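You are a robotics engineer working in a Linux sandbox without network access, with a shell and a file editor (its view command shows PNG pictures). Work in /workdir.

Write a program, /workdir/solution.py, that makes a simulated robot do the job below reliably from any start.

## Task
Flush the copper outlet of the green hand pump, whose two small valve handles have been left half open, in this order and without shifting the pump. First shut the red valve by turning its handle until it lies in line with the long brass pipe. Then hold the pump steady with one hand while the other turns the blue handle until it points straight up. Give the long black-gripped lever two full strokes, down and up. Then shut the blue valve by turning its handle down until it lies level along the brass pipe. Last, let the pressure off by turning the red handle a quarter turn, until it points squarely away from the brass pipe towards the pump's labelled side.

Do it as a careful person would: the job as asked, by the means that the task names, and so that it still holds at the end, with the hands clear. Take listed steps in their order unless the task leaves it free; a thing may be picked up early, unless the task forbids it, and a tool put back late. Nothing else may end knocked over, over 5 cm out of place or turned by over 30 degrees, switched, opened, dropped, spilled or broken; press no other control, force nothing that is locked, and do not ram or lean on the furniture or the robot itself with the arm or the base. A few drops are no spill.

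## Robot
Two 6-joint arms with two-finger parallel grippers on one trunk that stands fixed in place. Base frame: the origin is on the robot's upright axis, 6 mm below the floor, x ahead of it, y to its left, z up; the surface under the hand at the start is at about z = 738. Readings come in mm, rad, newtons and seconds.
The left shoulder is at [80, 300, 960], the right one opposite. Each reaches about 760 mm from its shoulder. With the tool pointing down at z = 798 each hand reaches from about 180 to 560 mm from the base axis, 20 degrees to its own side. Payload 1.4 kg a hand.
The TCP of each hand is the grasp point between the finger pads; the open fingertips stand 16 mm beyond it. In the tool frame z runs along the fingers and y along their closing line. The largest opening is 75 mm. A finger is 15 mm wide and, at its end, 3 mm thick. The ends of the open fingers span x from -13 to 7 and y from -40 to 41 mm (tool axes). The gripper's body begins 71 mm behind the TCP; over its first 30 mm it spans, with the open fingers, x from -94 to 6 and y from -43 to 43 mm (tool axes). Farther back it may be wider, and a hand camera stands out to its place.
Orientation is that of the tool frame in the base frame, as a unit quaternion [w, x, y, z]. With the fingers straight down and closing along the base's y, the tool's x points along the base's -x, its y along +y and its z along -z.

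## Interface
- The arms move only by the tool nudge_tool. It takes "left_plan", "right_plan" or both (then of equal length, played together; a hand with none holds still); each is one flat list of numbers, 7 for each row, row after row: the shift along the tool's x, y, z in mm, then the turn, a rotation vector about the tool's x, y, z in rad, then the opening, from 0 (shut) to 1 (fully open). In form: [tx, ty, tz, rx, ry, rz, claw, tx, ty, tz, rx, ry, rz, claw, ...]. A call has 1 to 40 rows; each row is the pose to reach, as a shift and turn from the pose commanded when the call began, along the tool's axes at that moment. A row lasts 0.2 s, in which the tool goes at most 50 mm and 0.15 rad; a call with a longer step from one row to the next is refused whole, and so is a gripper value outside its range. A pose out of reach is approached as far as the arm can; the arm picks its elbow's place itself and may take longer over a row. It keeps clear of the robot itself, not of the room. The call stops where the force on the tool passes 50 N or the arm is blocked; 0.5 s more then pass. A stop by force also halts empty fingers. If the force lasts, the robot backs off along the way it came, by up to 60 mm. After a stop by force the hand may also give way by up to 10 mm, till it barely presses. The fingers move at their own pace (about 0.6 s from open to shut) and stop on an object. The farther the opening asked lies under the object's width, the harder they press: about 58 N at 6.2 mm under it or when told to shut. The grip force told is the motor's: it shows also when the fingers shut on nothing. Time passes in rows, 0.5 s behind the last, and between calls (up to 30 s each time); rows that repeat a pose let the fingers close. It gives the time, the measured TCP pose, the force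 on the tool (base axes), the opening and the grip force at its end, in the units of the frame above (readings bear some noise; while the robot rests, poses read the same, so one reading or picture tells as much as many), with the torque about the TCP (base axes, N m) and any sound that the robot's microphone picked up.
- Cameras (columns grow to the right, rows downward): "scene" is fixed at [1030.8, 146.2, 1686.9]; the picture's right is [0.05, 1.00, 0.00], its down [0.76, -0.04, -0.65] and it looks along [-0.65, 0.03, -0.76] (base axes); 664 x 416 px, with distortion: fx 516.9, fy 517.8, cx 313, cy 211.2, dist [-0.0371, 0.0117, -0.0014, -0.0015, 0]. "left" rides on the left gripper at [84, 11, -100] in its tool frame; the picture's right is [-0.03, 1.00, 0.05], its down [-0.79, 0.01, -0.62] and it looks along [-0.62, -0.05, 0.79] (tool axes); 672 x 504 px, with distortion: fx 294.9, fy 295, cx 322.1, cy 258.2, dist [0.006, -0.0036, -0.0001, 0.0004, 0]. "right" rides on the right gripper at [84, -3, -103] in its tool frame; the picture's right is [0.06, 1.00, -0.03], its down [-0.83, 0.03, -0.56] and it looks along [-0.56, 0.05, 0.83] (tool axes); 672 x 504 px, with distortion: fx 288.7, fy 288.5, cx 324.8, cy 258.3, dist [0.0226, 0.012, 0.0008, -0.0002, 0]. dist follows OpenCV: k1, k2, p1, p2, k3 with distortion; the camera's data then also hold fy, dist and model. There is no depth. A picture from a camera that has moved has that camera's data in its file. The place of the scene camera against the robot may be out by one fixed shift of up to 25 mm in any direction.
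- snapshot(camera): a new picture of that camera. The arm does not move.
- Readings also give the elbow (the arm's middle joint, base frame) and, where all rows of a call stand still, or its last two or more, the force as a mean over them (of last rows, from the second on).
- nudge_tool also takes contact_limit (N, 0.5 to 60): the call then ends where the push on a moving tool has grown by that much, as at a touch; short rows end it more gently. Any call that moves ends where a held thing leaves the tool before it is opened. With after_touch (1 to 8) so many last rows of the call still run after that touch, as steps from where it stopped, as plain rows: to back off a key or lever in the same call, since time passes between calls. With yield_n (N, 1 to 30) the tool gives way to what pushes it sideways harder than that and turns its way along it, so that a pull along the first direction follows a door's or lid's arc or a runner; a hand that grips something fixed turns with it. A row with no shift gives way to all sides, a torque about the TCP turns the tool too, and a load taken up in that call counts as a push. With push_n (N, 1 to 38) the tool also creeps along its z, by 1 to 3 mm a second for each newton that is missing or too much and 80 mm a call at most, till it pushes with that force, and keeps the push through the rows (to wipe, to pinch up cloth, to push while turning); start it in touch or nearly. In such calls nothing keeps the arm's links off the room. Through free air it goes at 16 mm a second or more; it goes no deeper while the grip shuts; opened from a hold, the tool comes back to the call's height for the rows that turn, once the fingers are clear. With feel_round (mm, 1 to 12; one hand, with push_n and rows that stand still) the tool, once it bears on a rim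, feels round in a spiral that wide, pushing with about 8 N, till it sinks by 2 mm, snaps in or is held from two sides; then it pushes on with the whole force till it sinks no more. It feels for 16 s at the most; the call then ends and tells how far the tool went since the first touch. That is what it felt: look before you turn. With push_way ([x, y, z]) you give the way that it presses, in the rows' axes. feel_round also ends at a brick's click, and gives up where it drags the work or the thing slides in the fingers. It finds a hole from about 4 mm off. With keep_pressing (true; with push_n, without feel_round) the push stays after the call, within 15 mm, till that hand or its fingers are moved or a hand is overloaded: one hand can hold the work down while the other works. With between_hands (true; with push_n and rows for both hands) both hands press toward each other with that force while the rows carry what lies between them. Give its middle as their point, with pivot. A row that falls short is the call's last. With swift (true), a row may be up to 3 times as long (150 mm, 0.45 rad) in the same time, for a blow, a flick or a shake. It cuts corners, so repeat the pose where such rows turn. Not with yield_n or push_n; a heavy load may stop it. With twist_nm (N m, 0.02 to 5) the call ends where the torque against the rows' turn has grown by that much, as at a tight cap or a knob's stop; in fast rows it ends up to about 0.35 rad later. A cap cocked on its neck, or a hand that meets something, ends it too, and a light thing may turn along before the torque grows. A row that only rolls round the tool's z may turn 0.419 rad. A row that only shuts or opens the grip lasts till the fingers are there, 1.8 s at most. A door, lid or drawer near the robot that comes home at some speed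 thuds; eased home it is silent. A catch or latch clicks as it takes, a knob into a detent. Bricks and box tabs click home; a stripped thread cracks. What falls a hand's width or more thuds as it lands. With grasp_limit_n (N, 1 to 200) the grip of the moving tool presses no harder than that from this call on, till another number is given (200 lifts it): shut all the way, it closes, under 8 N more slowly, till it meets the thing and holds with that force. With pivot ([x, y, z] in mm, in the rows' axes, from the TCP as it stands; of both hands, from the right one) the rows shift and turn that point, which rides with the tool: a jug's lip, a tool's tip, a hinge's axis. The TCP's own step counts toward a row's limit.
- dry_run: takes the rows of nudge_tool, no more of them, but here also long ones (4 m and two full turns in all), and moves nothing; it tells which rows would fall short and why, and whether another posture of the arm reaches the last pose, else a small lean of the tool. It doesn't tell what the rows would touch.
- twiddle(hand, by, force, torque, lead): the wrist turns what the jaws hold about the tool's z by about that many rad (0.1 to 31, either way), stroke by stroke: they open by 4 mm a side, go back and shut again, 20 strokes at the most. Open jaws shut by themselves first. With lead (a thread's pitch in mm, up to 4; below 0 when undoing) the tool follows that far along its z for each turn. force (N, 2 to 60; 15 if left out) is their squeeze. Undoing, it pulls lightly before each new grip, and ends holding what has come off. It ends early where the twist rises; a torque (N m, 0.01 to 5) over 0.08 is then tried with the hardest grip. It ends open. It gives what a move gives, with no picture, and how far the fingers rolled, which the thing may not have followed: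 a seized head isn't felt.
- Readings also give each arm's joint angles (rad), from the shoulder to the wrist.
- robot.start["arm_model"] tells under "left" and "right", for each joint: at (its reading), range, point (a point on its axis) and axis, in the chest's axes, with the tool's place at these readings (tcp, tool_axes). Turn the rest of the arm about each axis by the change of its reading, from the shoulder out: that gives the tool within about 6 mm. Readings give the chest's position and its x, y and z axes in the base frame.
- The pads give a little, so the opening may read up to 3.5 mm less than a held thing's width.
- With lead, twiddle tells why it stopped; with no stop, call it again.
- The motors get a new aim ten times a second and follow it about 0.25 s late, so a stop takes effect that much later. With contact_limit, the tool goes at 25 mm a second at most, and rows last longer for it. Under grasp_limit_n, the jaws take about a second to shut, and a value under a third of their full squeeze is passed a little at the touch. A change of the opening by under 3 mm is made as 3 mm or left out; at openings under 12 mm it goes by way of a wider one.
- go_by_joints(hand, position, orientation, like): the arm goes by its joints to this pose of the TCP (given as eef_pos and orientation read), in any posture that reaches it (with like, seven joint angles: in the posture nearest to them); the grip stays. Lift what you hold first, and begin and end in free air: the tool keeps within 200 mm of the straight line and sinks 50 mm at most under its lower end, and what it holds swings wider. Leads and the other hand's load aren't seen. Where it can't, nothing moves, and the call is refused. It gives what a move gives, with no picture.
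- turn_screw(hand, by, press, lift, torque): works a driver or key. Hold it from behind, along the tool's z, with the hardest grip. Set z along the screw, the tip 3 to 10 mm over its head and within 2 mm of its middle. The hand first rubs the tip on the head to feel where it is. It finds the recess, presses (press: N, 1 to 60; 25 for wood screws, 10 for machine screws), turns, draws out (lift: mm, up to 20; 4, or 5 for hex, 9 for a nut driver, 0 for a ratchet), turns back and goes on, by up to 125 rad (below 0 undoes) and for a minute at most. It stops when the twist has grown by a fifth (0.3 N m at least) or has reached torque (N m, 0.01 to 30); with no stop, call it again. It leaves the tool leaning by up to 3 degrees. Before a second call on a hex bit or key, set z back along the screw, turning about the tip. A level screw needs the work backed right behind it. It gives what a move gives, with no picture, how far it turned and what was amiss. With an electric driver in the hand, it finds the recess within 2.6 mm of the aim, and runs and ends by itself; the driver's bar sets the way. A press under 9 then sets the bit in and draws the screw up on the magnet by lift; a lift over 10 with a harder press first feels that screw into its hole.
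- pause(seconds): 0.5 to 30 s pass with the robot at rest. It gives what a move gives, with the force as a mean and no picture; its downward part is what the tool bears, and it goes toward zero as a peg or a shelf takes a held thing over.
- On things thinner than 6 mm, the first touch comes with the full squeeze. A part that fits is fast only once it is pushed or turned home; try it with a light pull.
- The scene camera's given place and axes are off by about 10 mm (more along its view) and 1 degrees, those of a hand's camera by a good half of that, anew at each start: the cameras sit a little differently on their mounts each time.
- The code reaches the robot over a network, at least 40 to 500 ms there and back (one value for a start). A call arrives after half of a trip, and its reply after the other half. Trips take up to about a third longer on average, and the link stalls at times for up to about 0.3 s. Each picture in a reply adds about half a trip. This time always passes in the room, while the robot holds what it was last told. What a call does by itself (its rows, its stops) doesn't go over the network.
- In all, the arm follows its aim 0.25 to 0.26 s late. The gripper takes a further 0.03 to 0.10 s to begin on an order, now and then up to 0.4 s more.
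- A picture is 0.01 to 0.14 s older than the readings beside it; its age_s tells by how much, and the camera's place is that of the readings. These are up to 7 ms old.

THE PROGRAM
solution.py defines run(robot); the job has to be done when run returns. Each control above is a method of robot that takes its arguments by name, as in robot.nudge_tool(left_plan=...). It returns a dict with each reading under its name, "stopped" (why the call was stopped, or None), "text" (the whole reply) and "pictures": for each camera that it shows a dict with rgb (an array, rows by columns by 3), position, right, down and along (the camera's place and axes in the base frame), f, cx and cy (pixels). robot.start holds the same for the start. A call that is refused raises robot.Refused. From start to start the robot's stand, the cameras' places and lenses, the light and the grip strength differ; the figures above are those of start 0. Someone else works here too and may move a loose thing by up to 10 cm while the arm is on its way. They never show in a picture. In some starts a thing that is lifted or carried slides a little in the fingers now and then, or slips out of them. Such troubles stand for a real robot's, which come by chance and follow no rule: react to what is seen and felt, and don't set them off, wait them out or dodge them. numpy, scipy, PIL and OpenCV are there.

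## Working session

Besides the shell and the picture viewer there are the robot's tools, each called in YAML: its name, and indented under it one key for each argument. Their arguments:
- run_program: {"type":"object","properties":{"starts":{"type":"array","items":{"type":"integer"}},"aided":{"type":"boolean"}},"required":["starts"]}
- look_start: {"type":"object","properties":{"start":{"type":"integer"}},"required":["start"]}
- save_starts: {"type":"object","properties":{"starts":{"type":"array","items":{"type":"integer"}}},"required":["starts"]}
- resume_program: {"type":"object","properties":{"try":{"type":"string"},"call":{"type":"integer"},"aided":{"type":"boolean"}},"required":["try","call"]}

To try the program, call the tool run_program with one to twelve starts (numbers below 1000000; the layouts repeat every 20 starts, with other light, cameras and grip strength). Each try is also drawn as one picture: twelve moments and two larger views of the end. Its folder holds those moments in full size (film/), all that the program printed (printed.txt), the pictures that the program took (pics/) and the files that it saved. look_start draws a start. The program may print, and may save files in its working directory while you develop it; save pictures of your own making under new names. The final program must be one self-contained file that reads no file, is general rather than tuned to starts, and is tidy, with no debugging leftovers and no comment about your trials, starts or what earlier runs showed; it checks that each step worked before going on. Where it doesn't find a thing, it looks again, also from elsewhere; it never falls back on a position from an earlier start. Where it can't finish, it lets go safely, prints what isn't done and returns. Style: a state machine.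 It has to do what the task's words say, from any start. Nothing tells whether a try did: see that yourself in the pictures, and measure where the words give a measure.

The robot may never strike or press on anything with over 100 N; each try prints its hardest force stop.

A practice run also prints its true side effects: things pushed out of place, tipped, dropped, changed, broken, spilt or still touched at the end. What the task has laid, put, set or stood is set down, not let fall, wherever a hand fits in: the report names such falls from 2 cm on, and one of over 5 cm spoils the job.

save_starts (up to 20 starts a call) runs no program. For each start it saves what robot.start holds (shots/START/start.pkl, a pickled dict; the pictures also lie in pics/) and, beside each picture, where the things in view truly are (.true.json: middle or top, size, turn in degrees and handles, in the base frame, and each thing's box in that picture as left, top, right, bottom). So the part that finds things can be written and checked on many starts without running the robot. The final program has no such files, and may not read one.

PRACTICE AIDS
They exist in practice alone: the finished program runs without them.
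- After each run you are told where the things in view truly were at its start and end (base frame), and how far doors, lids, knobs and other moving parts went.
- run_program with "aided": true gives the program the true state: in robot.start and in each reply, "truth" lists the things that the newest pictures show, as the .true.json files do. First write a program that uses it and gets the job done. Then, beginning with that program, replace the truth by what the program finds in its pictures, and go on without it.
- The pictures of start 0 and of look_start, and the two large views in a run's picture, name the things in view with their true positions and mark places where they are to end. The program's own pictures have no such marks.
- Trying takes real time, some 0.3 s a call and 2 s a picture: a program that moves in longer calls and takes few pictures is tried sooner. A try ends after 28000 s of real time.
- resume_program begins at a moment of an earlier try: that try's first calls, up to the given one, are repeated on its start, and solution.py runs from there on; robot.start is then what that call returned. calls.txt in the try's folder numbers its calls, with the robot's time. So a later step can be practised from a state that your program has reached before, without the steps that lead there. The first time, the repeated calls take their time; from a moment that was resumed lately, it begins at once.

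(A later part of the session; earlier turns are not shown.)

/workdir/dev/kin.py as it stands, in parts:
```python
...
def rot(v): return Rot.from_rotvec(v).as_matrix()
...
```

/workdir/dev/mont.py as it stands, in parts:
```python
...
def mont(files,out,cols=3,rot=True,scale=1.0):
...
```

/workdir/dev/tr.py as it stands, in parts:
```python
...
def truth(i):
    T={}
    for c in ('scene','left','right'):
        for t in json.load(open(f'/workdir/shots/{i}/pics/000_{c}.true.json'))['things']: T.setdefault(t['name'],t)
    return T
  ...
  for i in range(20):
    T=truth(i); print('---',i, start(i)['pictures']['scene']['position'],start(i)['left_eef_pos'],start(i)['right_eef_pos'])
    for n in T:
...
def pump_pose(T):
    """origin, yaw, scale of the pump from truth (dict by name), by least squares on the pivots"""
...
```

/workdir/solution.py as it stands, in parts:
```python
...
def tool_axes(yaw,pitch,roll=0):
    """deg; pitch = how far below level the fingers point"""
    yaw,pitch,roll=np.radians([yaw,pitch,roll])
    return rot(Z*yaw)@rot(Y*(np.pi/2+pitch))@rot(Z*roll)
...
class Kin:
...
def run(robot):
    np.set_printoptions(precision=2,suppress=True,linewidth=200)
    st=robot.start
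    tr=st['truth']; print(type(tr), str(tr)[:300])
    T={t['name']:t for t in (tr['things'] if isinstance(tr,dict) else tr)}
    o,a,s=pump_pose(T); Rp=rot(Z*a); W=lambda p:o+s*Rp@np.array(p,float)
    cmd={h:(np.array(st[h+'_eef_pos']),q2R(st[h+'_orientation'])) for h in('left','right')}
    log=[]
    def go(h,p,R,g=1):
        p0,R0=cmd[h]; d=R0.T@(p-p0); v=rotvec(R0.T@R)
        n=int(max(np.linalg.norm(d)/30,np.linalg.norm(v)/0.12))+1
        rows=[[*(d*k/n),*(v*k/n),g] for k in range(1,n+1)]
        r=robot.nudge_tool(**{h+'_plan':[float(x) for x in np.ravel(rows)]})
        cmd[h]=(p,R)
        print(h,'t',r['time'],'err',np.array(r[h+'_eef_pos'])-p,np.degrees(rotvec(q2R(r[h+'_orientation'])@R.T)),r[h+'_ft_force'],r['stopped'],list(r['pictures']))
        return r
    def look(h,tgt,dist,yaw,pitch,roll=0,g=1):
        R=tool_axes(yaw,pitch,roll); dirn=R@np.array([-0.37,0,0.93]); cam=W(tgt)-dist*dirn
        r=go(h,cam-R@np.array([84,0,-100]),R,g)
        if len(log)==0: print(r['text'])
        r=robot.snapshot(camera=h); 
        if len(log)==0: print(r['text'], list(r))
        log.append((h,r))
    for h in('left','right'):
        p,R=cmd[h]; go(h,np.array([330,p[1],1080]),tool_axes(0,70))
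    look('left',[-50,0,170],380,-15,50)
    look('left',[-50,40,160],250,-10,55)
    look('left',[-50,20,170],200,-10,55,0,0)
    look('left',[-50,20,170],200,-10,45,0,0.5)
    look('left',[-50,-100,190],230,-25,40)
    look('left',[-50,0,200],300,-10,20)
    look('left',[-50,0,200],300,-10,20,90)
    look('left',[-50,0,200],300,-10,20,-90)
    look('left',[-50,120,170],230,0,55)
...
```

View /workdir/pics/z.png

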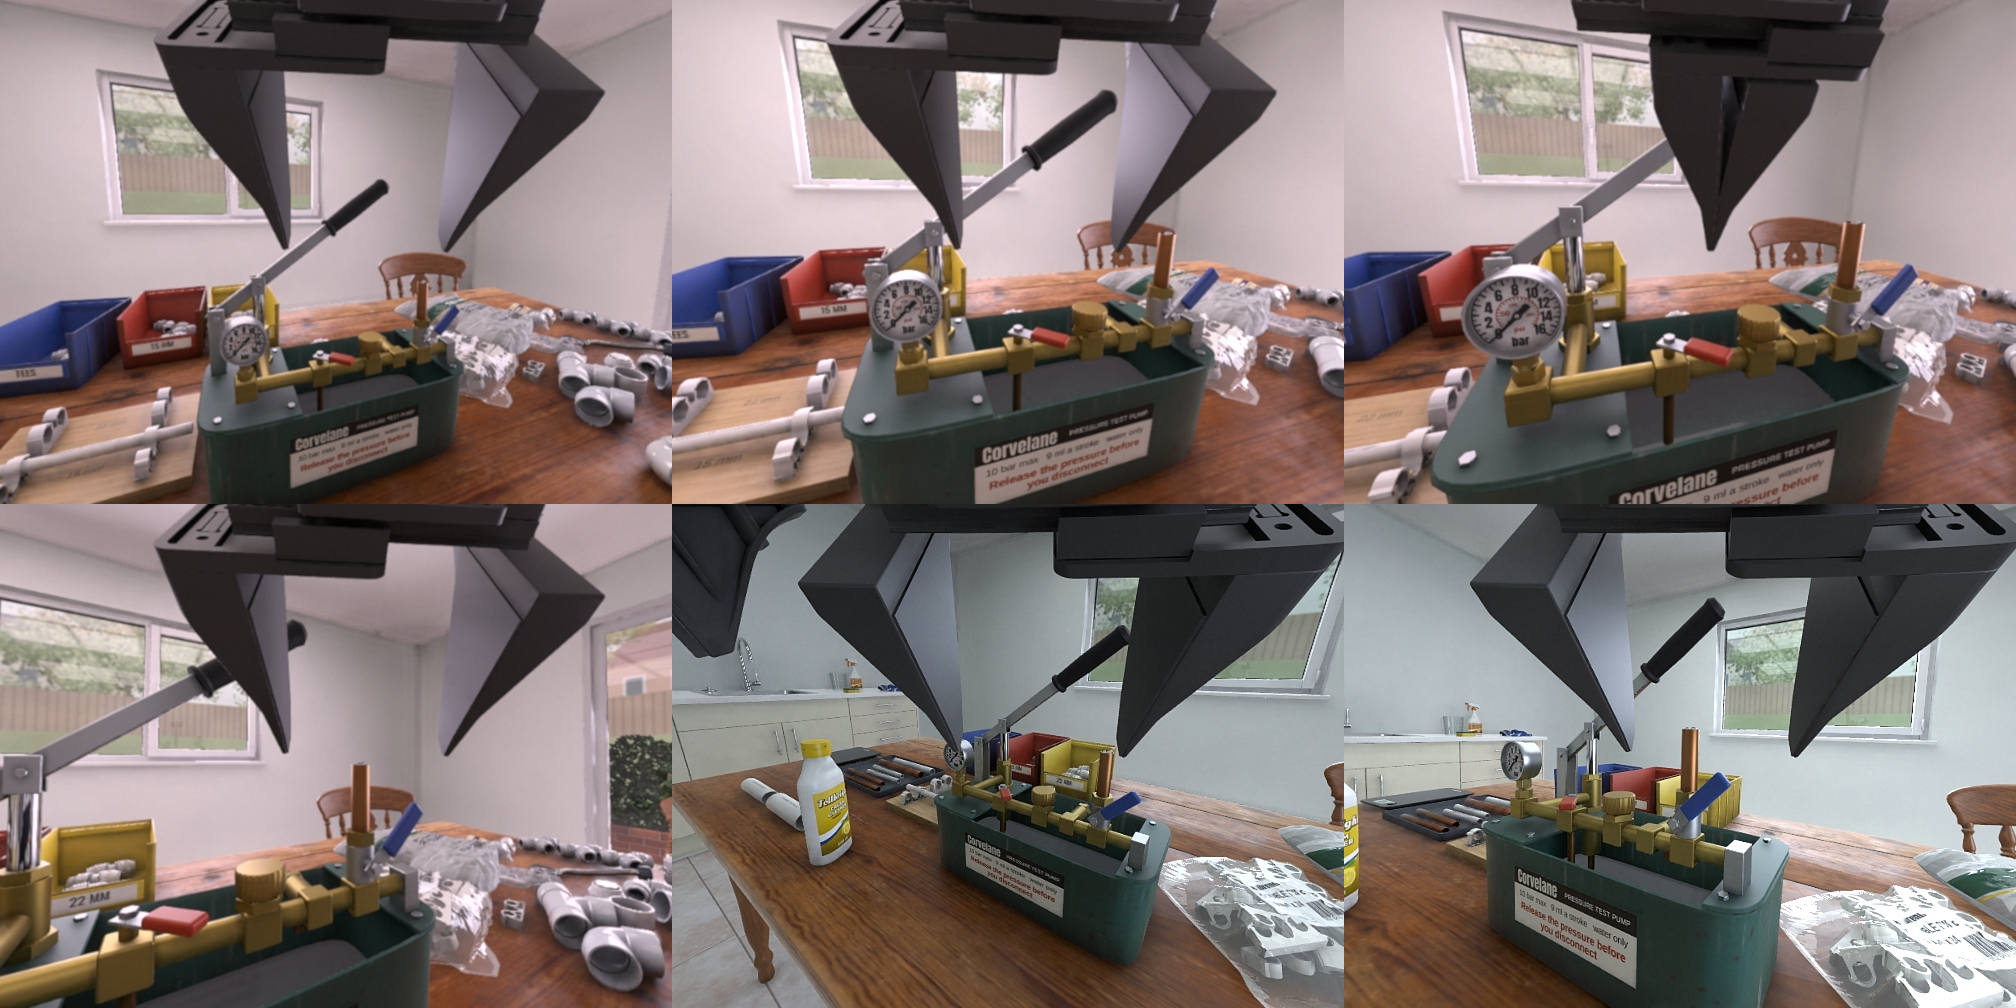

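```bash
cd /workdir/dev && cat > sfm.py <<'E'
import json,glob,sys,pickle,numpy as np,cv2
from kin import *
from scipy.optimize import least_squares
from scipy.sparse import lil_matrix
def load(f):
    d=json.load(open(f[:-4]+'.json')); d['rgb']=cv2.imread(f)[:,:,::-1].copy(); d['name']=f.split('/')[-1][:-4]; return d
def Kof(d): return np.array([[d['f'],0,d['cx']],[0,d['fy'],d['cy']],[0,0,1]])
def norm(d,uv): return cv2.undistortPoints(np.array(uv,float).reshape(-1,1,2),Kof(d),np.array(d['dist'],float))[:,0]
def Rof(d): return Rot.from_matrix(np.array([d['right'],d['down'],d['along']]).T).as_matrix()
def tri(C,D):
    A=sum(np.eye(3)-np.outer(d,d)/(d@d) for d in D); b=sum((np.eye(3)-np.outer(d,d)/(d@d))@c for c,d in zip(C,D))
    return np.linalg.solve(A+1e-9*np.eye(3),b)
if __name__=='__main__':
    np.set_printoptions(precision=2,suppress=True,linewidth=200)
    P=[load(f) for f in sorted(glob.glob(sys.argv[1]+'/pics/*.png')) if 'scene' not in f and '000_' not in f.split('/')[-1]]
    sift=cv2.SIFT_create(3000,contrastThreshold=0.02,enable_precise_upscale=True)
    for d in P:
        k,e=sift.detectAndCompute(cv2.cvtColor(d['rgb'],cv2.COLOR_RGB2GRAY),None)
        d['uv']=np.array([p.pt for p in k]); d['des']=e; d['n']=np.c_[norm(d,d['uv']),np.ones(len(k))]
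    M=[]
    for i,a in enumerate(P):
        for j,b in enumerate(P[:i]):
            m=np.array([(x.queryIdx,x.trainIdx) for x,y in cv2.BFMatcher().knnMatch(a['des'],b['des'],k=2) if x.distance<.72*y.distance and np.linalg.norm(a['uv'][x.queryIdx]-b['uv'][x.trainIdx])>3])
            if len(m)<15: continue
            E,inl=cv2.findEssentialMat(a['n'][m[:,0],:2],b['n'][m[:,1],:2],np.eye(3),cv2.RANSAC,.9999,1/290)
            m=m[inl[:,0]>0]
            if len(m)>=18: M.append((i,j,a['n'][m[:,0]],b['n'][m[:,1]]))
    print([(i,j,len(a)) for i,j,a,b in M])
    R0=[Rof(d) for d in P]; C0=np.array([d['position'] for d in P])
    def res(x):
        x=x.reshape(-1,6); R=[rot(v)@r for v,r in zip(x[:,:3],R0)]; C=C0+x[:,3:]*300; out=[]
        for i,j,a,b in M:
            t=C[i]-C[j]; t=t/np.linalg.norm(t); A=a@R[i].T; B=b@R[j].T
            la=np.cross(t,B)@R[i]; lb=np.cross(t,A)@R[j]
            e=290*(a*la).sum(1)/np.sqrt((la[:,:2]**2).sum(1)+(lb[:,:2]**2).sum(1))
            out.append(np.sign(e)*np.sqrt(np.log1p((e/sc)**2)))
        return np.concatenate(out+[x[:,:3].ravel()/.06,x[:,3:].ravel()*300/6])
    x=np.zeros(6*len(P))
    for sc in (20,5,1.5,.5): x=least_squares(res,x,max_nfev=25).x
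    x=x.reshape(-1,6)
    for d,v,r,c in zip(P,x,R0,C0):
        print(d['name'],np.degrees(v[:3]),v[3:]*300); d['R']=rot(v[:3])@r; d['C']=c+v[3:]*300
        for k in('uv','des','n'): d.pop(k)
    print(np.median(abs(res(x.ravel()))))
    pickle.dump(P,open('sfm.pkl','wb'))
E
time python3 sfm.py /workdir/runs/002_start0
cat > crop.py <<'E'
from PIL import Image,ImageDraw
def crop(f,box,k,grid=20):
    im=(f if isinstance(f,Image.Image) else Image.open(f).convert('RGB')).rotate(180).crop(box); im=im.resize((im.width*k,im.height*k),Image.BICUBIC); D=ImageDraw.Draw(im)
    for x in range(-box[0]%grid,box[2]-box[0],grid): D.line([x*k,0,x*k,8],fill='yellow'); D.text((x*k+2,8),str(x+box[0]),fill='yellow')
    for y in range(-box[1]%grid,box[3]-box[1],grid): D.line([0,y*k,8,y*k],fill='yellow'); D.text((10,y*k-4),str(y+box[1]),fill='yellow')
    return im
E
python3 -c "
from crop import *; from mont import *
p='/workdir/runs/002_start0/pics/'
mont([crop(p+'009_left.png',(80,190,580,504),3),crop(p+'031_right.png',(110,190,470,440),4)],'/workdir/pics/z.png',1,False)"
```

```text
[(1, 0, 292), (2, 0, 149), (2, 1, 402), (3, 0, 95), (3, 1, 167), (3, 2, 348), (4, 0, 103), (4, 1, 147), (4, 2, 193), (4, 3, 156), (5, 0, 36), (5, 1, 52), (5, 2, 102), (5, 3, 130), (5, 4, 65), (6, 0, 81), (6, 1, 135), (6, 2, 118), (6, 3, 49), (6, 4, 46), (7, 0, 55), (7, 1, 32), (7, 2, 59), (7, 3, 48), (7, 4, 34), (7, 5, 60), (7, 6, 27), (8, 0, 186), (8, 1, 264), (8, 2, 207), (8, 3, 77), (8, 4, 25), (8, 5, 43), (8, 6, 140), (8, 7, 26), (9, 7, 81), (10, 2, 20), (10, 3, 26), (10, 5, 27), (10, 7, 30), (10, 9, 88), (11, 1, 27), (11, 2, 27), (11, 3, 26), (11, 5, 34), (11, 8, 35), (11, 10, 27)]
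005_left [-0.42 -2.75 -0.61] [ 3.32  2.67 -0.02]
007_left [-0.26 -2.72 -0.97] [-0.68 -1.66 -3.97]
009_left [-0.4  -2.64 -0.73] [-2.39 -1.79 -5.71]
012_left [-0.59 -2.56 -0.74] [-2.2  -1.64 -3.09]
014_left [-1.17 -2.19 -0.68] [-2.95 -1.13 -3.46]
016_left [-1.38 -2.61 -1.3 ] [-1.32  0.75  4.46]
019_left [-1.75 -1.97 -1.7 ] [-0.15  2.47 14.6 ]
022_left [-0.71 -2.21 -0.43] [-11.82  -7.4   11.17]
024_left [ 0.21 -2.78 -0.66] [ 0.15 -0.25 -3.97]
028_right [-2.02  4.15 -2.56] [ 5.47  5.98 -0.52]
031_right [-1.46  4.63 -2.27] [ 3.06  3.82 -5.69]
033_right [-1.81  3.84 -2.07] [ 9.49 -1.84 -3.85]
0.26884765879717865
real	0m14.965s
user	0m21.145s
sys	0m0.243s
```

View /workdir/pics/z.png

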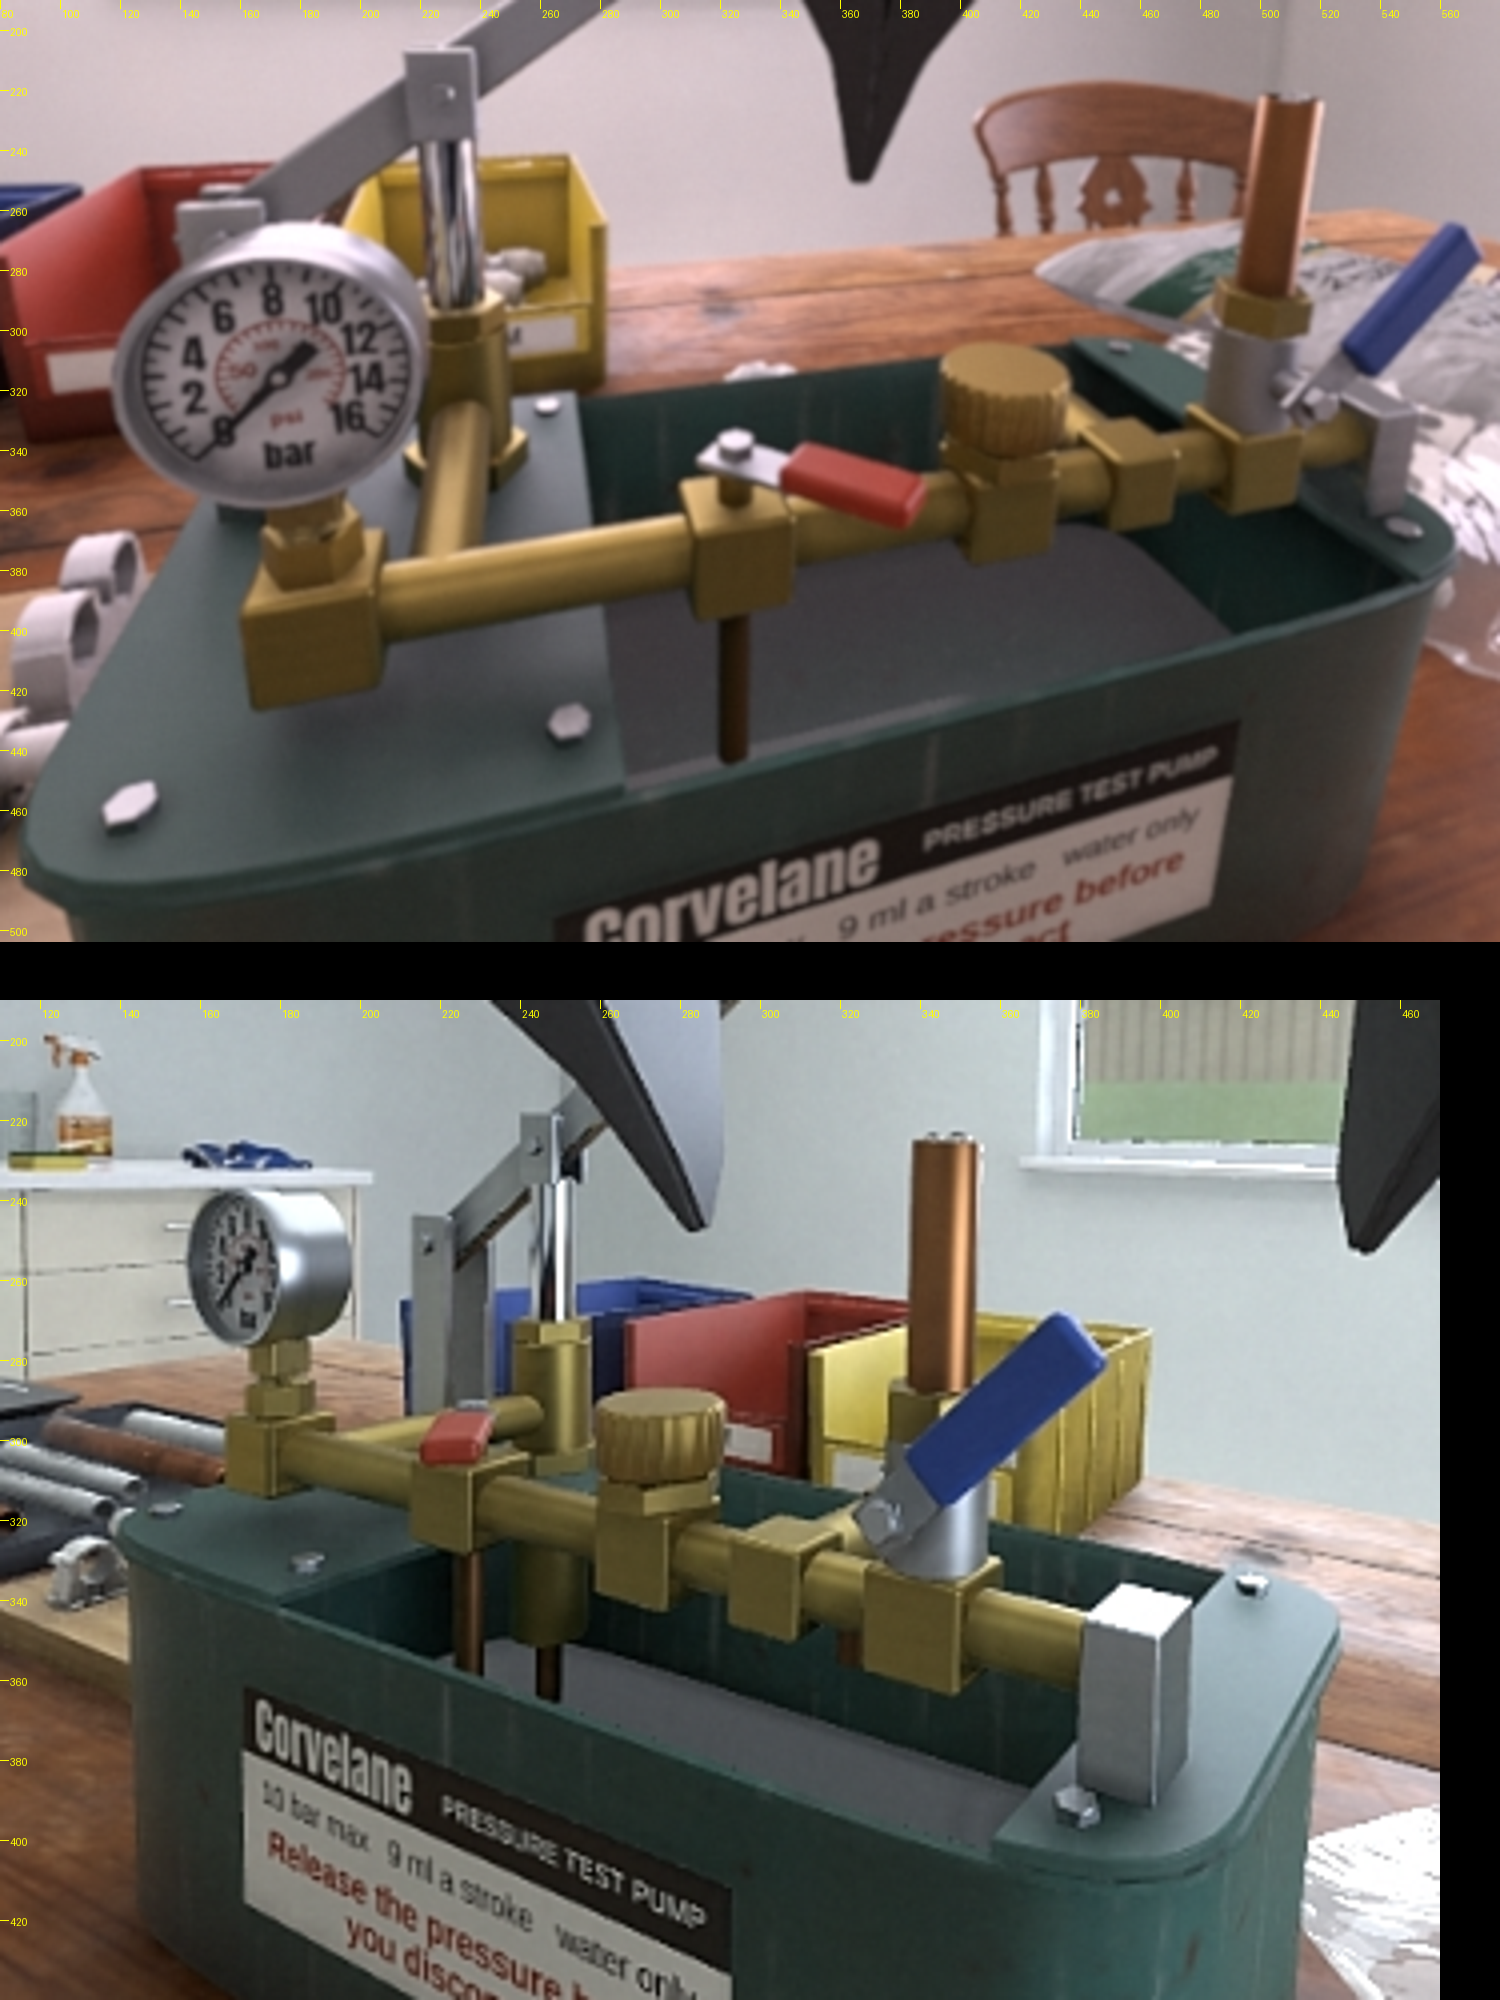

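```bash
cd /workdir/dev && cat > pick.py <<'E'
from sfm import *; from tr import *
np.set_printoptions(precision=1,suppress=True,linewidth=200)
P={d['name']:d for d in pickle.load(open('sfm.pkl','rb'))}
o,a,s=pump_pose(truth(0)); Rp=rot(Z*a)
pk=dict(hub=(279,378,243,1267),gb_fbl=(252,710,227,1490),gb_fbr=(383,692,268,1497),gb_ftl=(241,615,226,1418),boltfl=(131,801,164,1507),boltfm=(569,719,307,1560),deckfr=(624,790,277,1603),
rb_fbl=(698,620,411,1540),rb_fbr=(792,605,463,1552),rb_ftr=(794,518,463,1470),rednut=(736,437,472,1404),redtip=(905,529,420,1462),captop=(1005,364,660,1399),cb_fbl=(975,565,596,1595),cb_fbr=(1050,553,668,1611),
tb_fbl=(1110,530,729,1620),tb_fbr=(1172,519,798,1640),tb_ftr=(1178,452,803,1548),bb_fbl=(1235,513,864,1668),bb_fbr=(1295,503,960,1694),bb_ftr=(1302,430,965,1585),coppertop=(1291,97,947,1138),bluenut=(1323,406,880,1520),
bluetop=(1458,222,1060,1312),blueright=(1481,258,1105,1360),post_ftr=(1415,408,1157,1634),post_ftl=(1378,412,1084,1618),post_fbl=(1367,517,1078,1785),boltfr=(1404,526,1076,1801),boltbr=(1119,346,1251,1580),
lab_tl=(552,918,245,1687),lab_tr=(1241,718,732,1890),lab_wr=(1233,775,732,1965),pin=(446,94,537,1146),sd_fl=(1405,579,995,1836),sd_bl=(1071,339,1224,1569))
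A,B=P['009_left'],P['031_right']
v=np.array(list(pk.values()),float)
na=np.c_[norm(A,np.c_[671.5-(80+v[:,0]/3),503.5-(190+v[:,1]/3)]),np.ones(len(v))]
nb=np.c_[norm(B,np.c_[671.5-(110+v[:,2]/4),503.5-(190+(v[:,3]-1000)/4)]),np.ones(len(v))]
names=list(pk); I=names.index
def pts(x):
    cams=[(Rp.T@rot(x[k:k+3]/300)@d['R'],Rp.T@(d['C']+x[k+3:k+6]-o)/s) for d,k in((A,0),(B,6))]
    Q=np.array([tri([c[1] for c in cams],[cams[0][0]@p,cams[1][0]@q]) for p,q in zip(na,nb)])
    e=[]
    for (R,C),n in zip(cams,(na,nb)):
        c=(Q-C)@R; e.append((290*(c[:,:2]/c[:,2:]-n[:,:2])).ravel())
    return Q,np.concatenate(e),cams
hub=Rp.T@(np.array([565,317,935])-o)/s; print(hub, Rp.T@(np.array([590,166,914])-o)/s, Rp.T@(np.array([662,304,931])-o)/s,s)
def res(x):
    Q,e,_=pts(x)
    return np.r_[e*2,Q[I('hub')]-hub,Q[I('rednut'),:2]-[-48,40],Q[I('captop')]-[-48,-30,182.5],Q[I('bluenut'),1:]-[-110,173],Q[I('coppertop'),:2]-[-48,-110],Q[I('pin'),1]-105,Q[I('boltfl'),2]-Q[I('boltfr'),2],Q[I('boltbr'),2]-Q[I('boltfr'),2],Q[I('boltbr'),1]-Q[I('boltfr'),1],Q[I('boltbr'),0]+Q[I('boltfr'),0]]
x=least_squares(res,np.zeros(12),loss='soft_l1').x; Q,e,cams=pts(x); print(x,e.std())
for n,q in zip(names,Q): print(n,q,end='; ')
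pickle.dump(cams,open('cams2.pkl','wb'))
E
python3 pick.py
```

```text
[-59.2 127.8 204.8] [-48.7 -30.6 183. ] [ 39.6 104.5 200.7] 0.9642401021711366
[ -1.1 -12.6  14.6  -9.8   0.3  -0.9  -2.8 -12.8  11.1   3.3  -2.    0.3] 0.35811269341819096
hub [-59.4 128.4 204.6]; gb_fbl [-56.8 140.6 132.9]; gb_fbr [-59.5 116.  134.6]; gb_ftl [-58.  139.8 155.9]; boltfl [-65.9 158.7 126.4]; boltfm [-69.2  80.  126.1]; deckfr [-83.5  70.2 120.5]; rb_fbl [-58.   50.8 134.3]; rb_fbr [-58.9  28.8 134.9]; rb_ftr [-59.2  28.7 157.6]; rednut [-47.5  39.7 172.5]; redtip [-84.2  12.4 168.2]; captop [-47.8 -30.  183.1]; cb_fbl [-57.6 -19.6 133.9]; cb_fbr [-56.5 -41.8 133.5]; tb_fbl [-55.8 -60.3 135.8]; tb_fbr [-55.7 -80.2 135.5]; tb_ftr [-55.  -80.1 156. ]; bb_fbl [-57.7 -99.6 135. ]; bb_fbr [ -56.1 -122.2  133.8]; bb_ftr [ -55.1 -121.9  156.5]; coppertop [ -47.6 -109.9  250.2]; bluenut [ -70.5 -110.2  172.7]; bluetop [ -69.6 -147.4  219. ]; blueright [ -70.5 -156.7  210. ]; post_ftr [ -55.2 -164.   156.8]; post_ftl [ -55.6 -149.3  157.2]; post_fbl [ -57.1 -150.   124.1]; boltfr [ -66.  -153.2  126.3]; boltbr [  65.5 -152.3  126.7]; lab_tl [-83.1  85.   93.7]; lab_tr [-82.5 -85.1  94.4]; lab_wr [-82.2 -84.9  77.7]; pin [ 31.2 104.8 244.6]; sd_fl [ -76.8 -141.4  120.3]; sd_bl [  82.4 -140.2  123.2]; 
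```

```bash
cd /workdir && python3 - <<'E'
s=open('solution.py').read()
i=s.index("    look('left',[-50,0,170],380,-15,50)")
s=s[:i].replace("print(type(tr), str(tr)[:300])","")
s+='''    R=tool_axes(90,22); cam=np.array([320,120,1250])-230*R@np.array([-0.37,0,0.93])
    go('right',np.array([380,-200,1250]),tool_axes(40,30))
    go('left',np.array([430,120,1250]),tool_axes(0,0))
    go('right',cam-R@np.array([84,0,-100]),R)
    for roll,g in((0,1),(90,1),(90,.36),(-90,.36),(-90,0)):
        R=tool_axes(0,0,roll)
        if roll==-90 and g: go('left',np.array([430,140,1220]),tool_axes(0,0))
        r=go('left',np.array([430,140,1260])+R@[44,0,0],R,g); r=robot.pause(seconds=1)
        log.append((r,robot.snapshot(camera='right')))
    pickle.dump((st,log),open('log.pkl','wb'))
'''
s=s.replace("        print(h,'t'","        if r['stopped']: print(h,'t'")
open('solution.py','w').write(s)
E
```

```text
(no output)
```

run_program:
  starts: [0]
  aided: true

```text
start 0: the program ran to its end; ended at 35 s after 21 calls; force stops 0; side effects: none; picture: runs/003_start0/film.png
truly, at the start (base frame, mm): red release valve middle [568.0, 215.0, 902.0], turned to 45.0 degrees (shut 0.0, open 90.0); green test pump middle [634.0, 200.0, 858.0], turned -85.0 degrees; blue stub valve middle [579.0, 65.0, 927.0], turned to 45.0 degrees (shut 0.0, open 90.0); pump lever middle [672.0, 199.0, 1050.0], turned to -0.0 degrees (shut 0.0, open 36.0); narrow waste elbow middle [461.0, -205.0, 758.0], turned -25.0 degrees; cream cleaner flip lid middle [440.0, 515.0, 940.0], turned to -0.0 degrees (shut 0.0, open 150.0); wide waste elbow middle [565.0, -234.0, 761.0], turned -54.0 degrees; cream cleaner middle [440.0, 515.0, 837.0], turned 37.0 degrees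; waste pipe adaptor middle [592.0, -339.0, 760.0], turned -85.0 degrees; swept waste bend middle [540.0, -436.0, 761.0], turned -136.0 degrees; brass blanking cap middle [590.0, 166.0, 906.0], turned -85.0 degrees; pump piston middle [662.0, 304.0, 931.0], slid to 0.0 (shut 0.0, open 39.0); swept waste tee middle [632.0, -286.0, 761.0], turned -50.0 degrees; large push-fit coupler collet middle [476.0, -531.0, 756.0], slid to -0.0 (shut 0.0, open 1.0); large push-fit coupler collar middle [491.0, -526.0, 756.0], turned to -0.0 degrees (shut 0.0, open 90.0); large push-fit coupler middle [509.0, -519.0, 756.0], turned 18.0 degrees
truly, at the end (base frame, mm): red release valve middle [568.0, 215.0, 902.0], turned to 45.0 degrees (shut 0.0, open 90.0); green test pump middle [634.0, 200.0, 858.0], turned -85.0 degrees; blue stub valve middle [579.0, 65.0, 927.0], turned to 45.0 degrees (shut 0.0, open 90.0); pump lever middle [672.0, 199.0, 1050.0], turned to -0.0 degrees (shut 0.0, open 36.0); brass blanking cap middle [590.0, 166.0, 906.0], turned -85.0 degrees; pump gauge needle middle [565.0, 317.0, 935.0], turned to 0.0 degrees (shut 0.0, open 270.0)
truly, parts that move: red release valve turns from 0 (shut) to 90 (open) degrees: 45 at the start, 45 to 45 on the way, 45 at the end; blue stub valve turns from 0 (shut) to 90 (open) degrees: 45 at the start, 45 to 45 on the way, 45 at the end; pump lever turns from 0 (shut) to 36 (open) degrees: -0 at the start, -0 to -0 on the way, -0 at the end; cream cleaner flip lid turns from 0 (shut) to 150 (open) degrees: -0 at the start, -0 to -0 on the way, -0 at the end; pump piston slides from 0 (shut) to 39 (open) mm: 0 at the start, 0 to 0 on the way, 0 at the end; large push-fit coupler collet slides from 0 (shut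) to 1 (open) mm: -0 at the start, -0 to -0 on the way, -0 at the end; large push-fit coupler collar turns from 0 (shut) to 90 (open) degrees: -0 at the start, -0 to -0 on the way, -0 at the end; large push-fit coupler collar turns from 0 (shut) to 90 (open) degrees: -0 at the start, -0 to -0 on the way, -0 at the end
```

```bash
cd /workdir/dev && cat > hand1.py <<'E'
from sfm import *; from mont import *
st,log=pickle.load(open('/workdir/runs/003_start0/log.pkl','rb'))
def q2R(q): return Rot.from_quat([q[1],q[2],q[3],q[0]]).as_matrix()
ims=[]
for r,sn in [log[k] for k in (0,1,3,4)]:
    d=sn['pictures']['right']; R=q2R(r['left_orientation']); p=np.array(r['left_eef_pos'])
    R=rot(np.radians([-.8,-3.2,0]))@R
    Rc=rot(np.radians([-2.5,1.5,0]))@Rof(d); C=d['position']
    side=abs(R[2,0])>.7; k=2
    zz,aa=np.meshgrid(np.arange(40,-300,-1/k),np.arange(-150,130,1/k) if side else np.arange(-90,90,1/k))
    Q=np.stack([aa,0*aa,zz],-1) if side else np.stack([0*aa-44,aa,zz],-1)
    c=(Q@R.T+p-C)@Rc
    uv=cv2.projectPoints(c.reshape(-1,3),np.zeros(3),np.zeros(3),Kof(d),d['dist'])[0].reshape(*zz.shape,2).astype(np.float32)
    im=cv2.remap(d['rgb'],uv,None,cv2.INTER_CUBIC); im=(255*(im/255)**.55).astype(np.uint8)
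    for z in range(20,-300,-20): x=(40-z)*k; im[::4,x]=(255,255,0); cv2.putText(im,str(z),(x-10,10),0,.33,(255,0,0))
    for a in range(-140,130,20):
        y=int((a-aa[0,0])*k)
        if 0<=y<len(im): im[y,::4]=(255,255,0); cv2.putText(im,str(a),(0,y),0,.33,(255,0,0))
    ims.append(im)
W=np.hstack([np.vstack([ims[0],ims[1]]),np.vstack([ims[2],ims[3],np.zeros((200,680,3),np.uint8)])]); Image.fromarray(W).save('/workdir/pics/z.png')
E
python3 hand1.py
```

```text
(no output)
```

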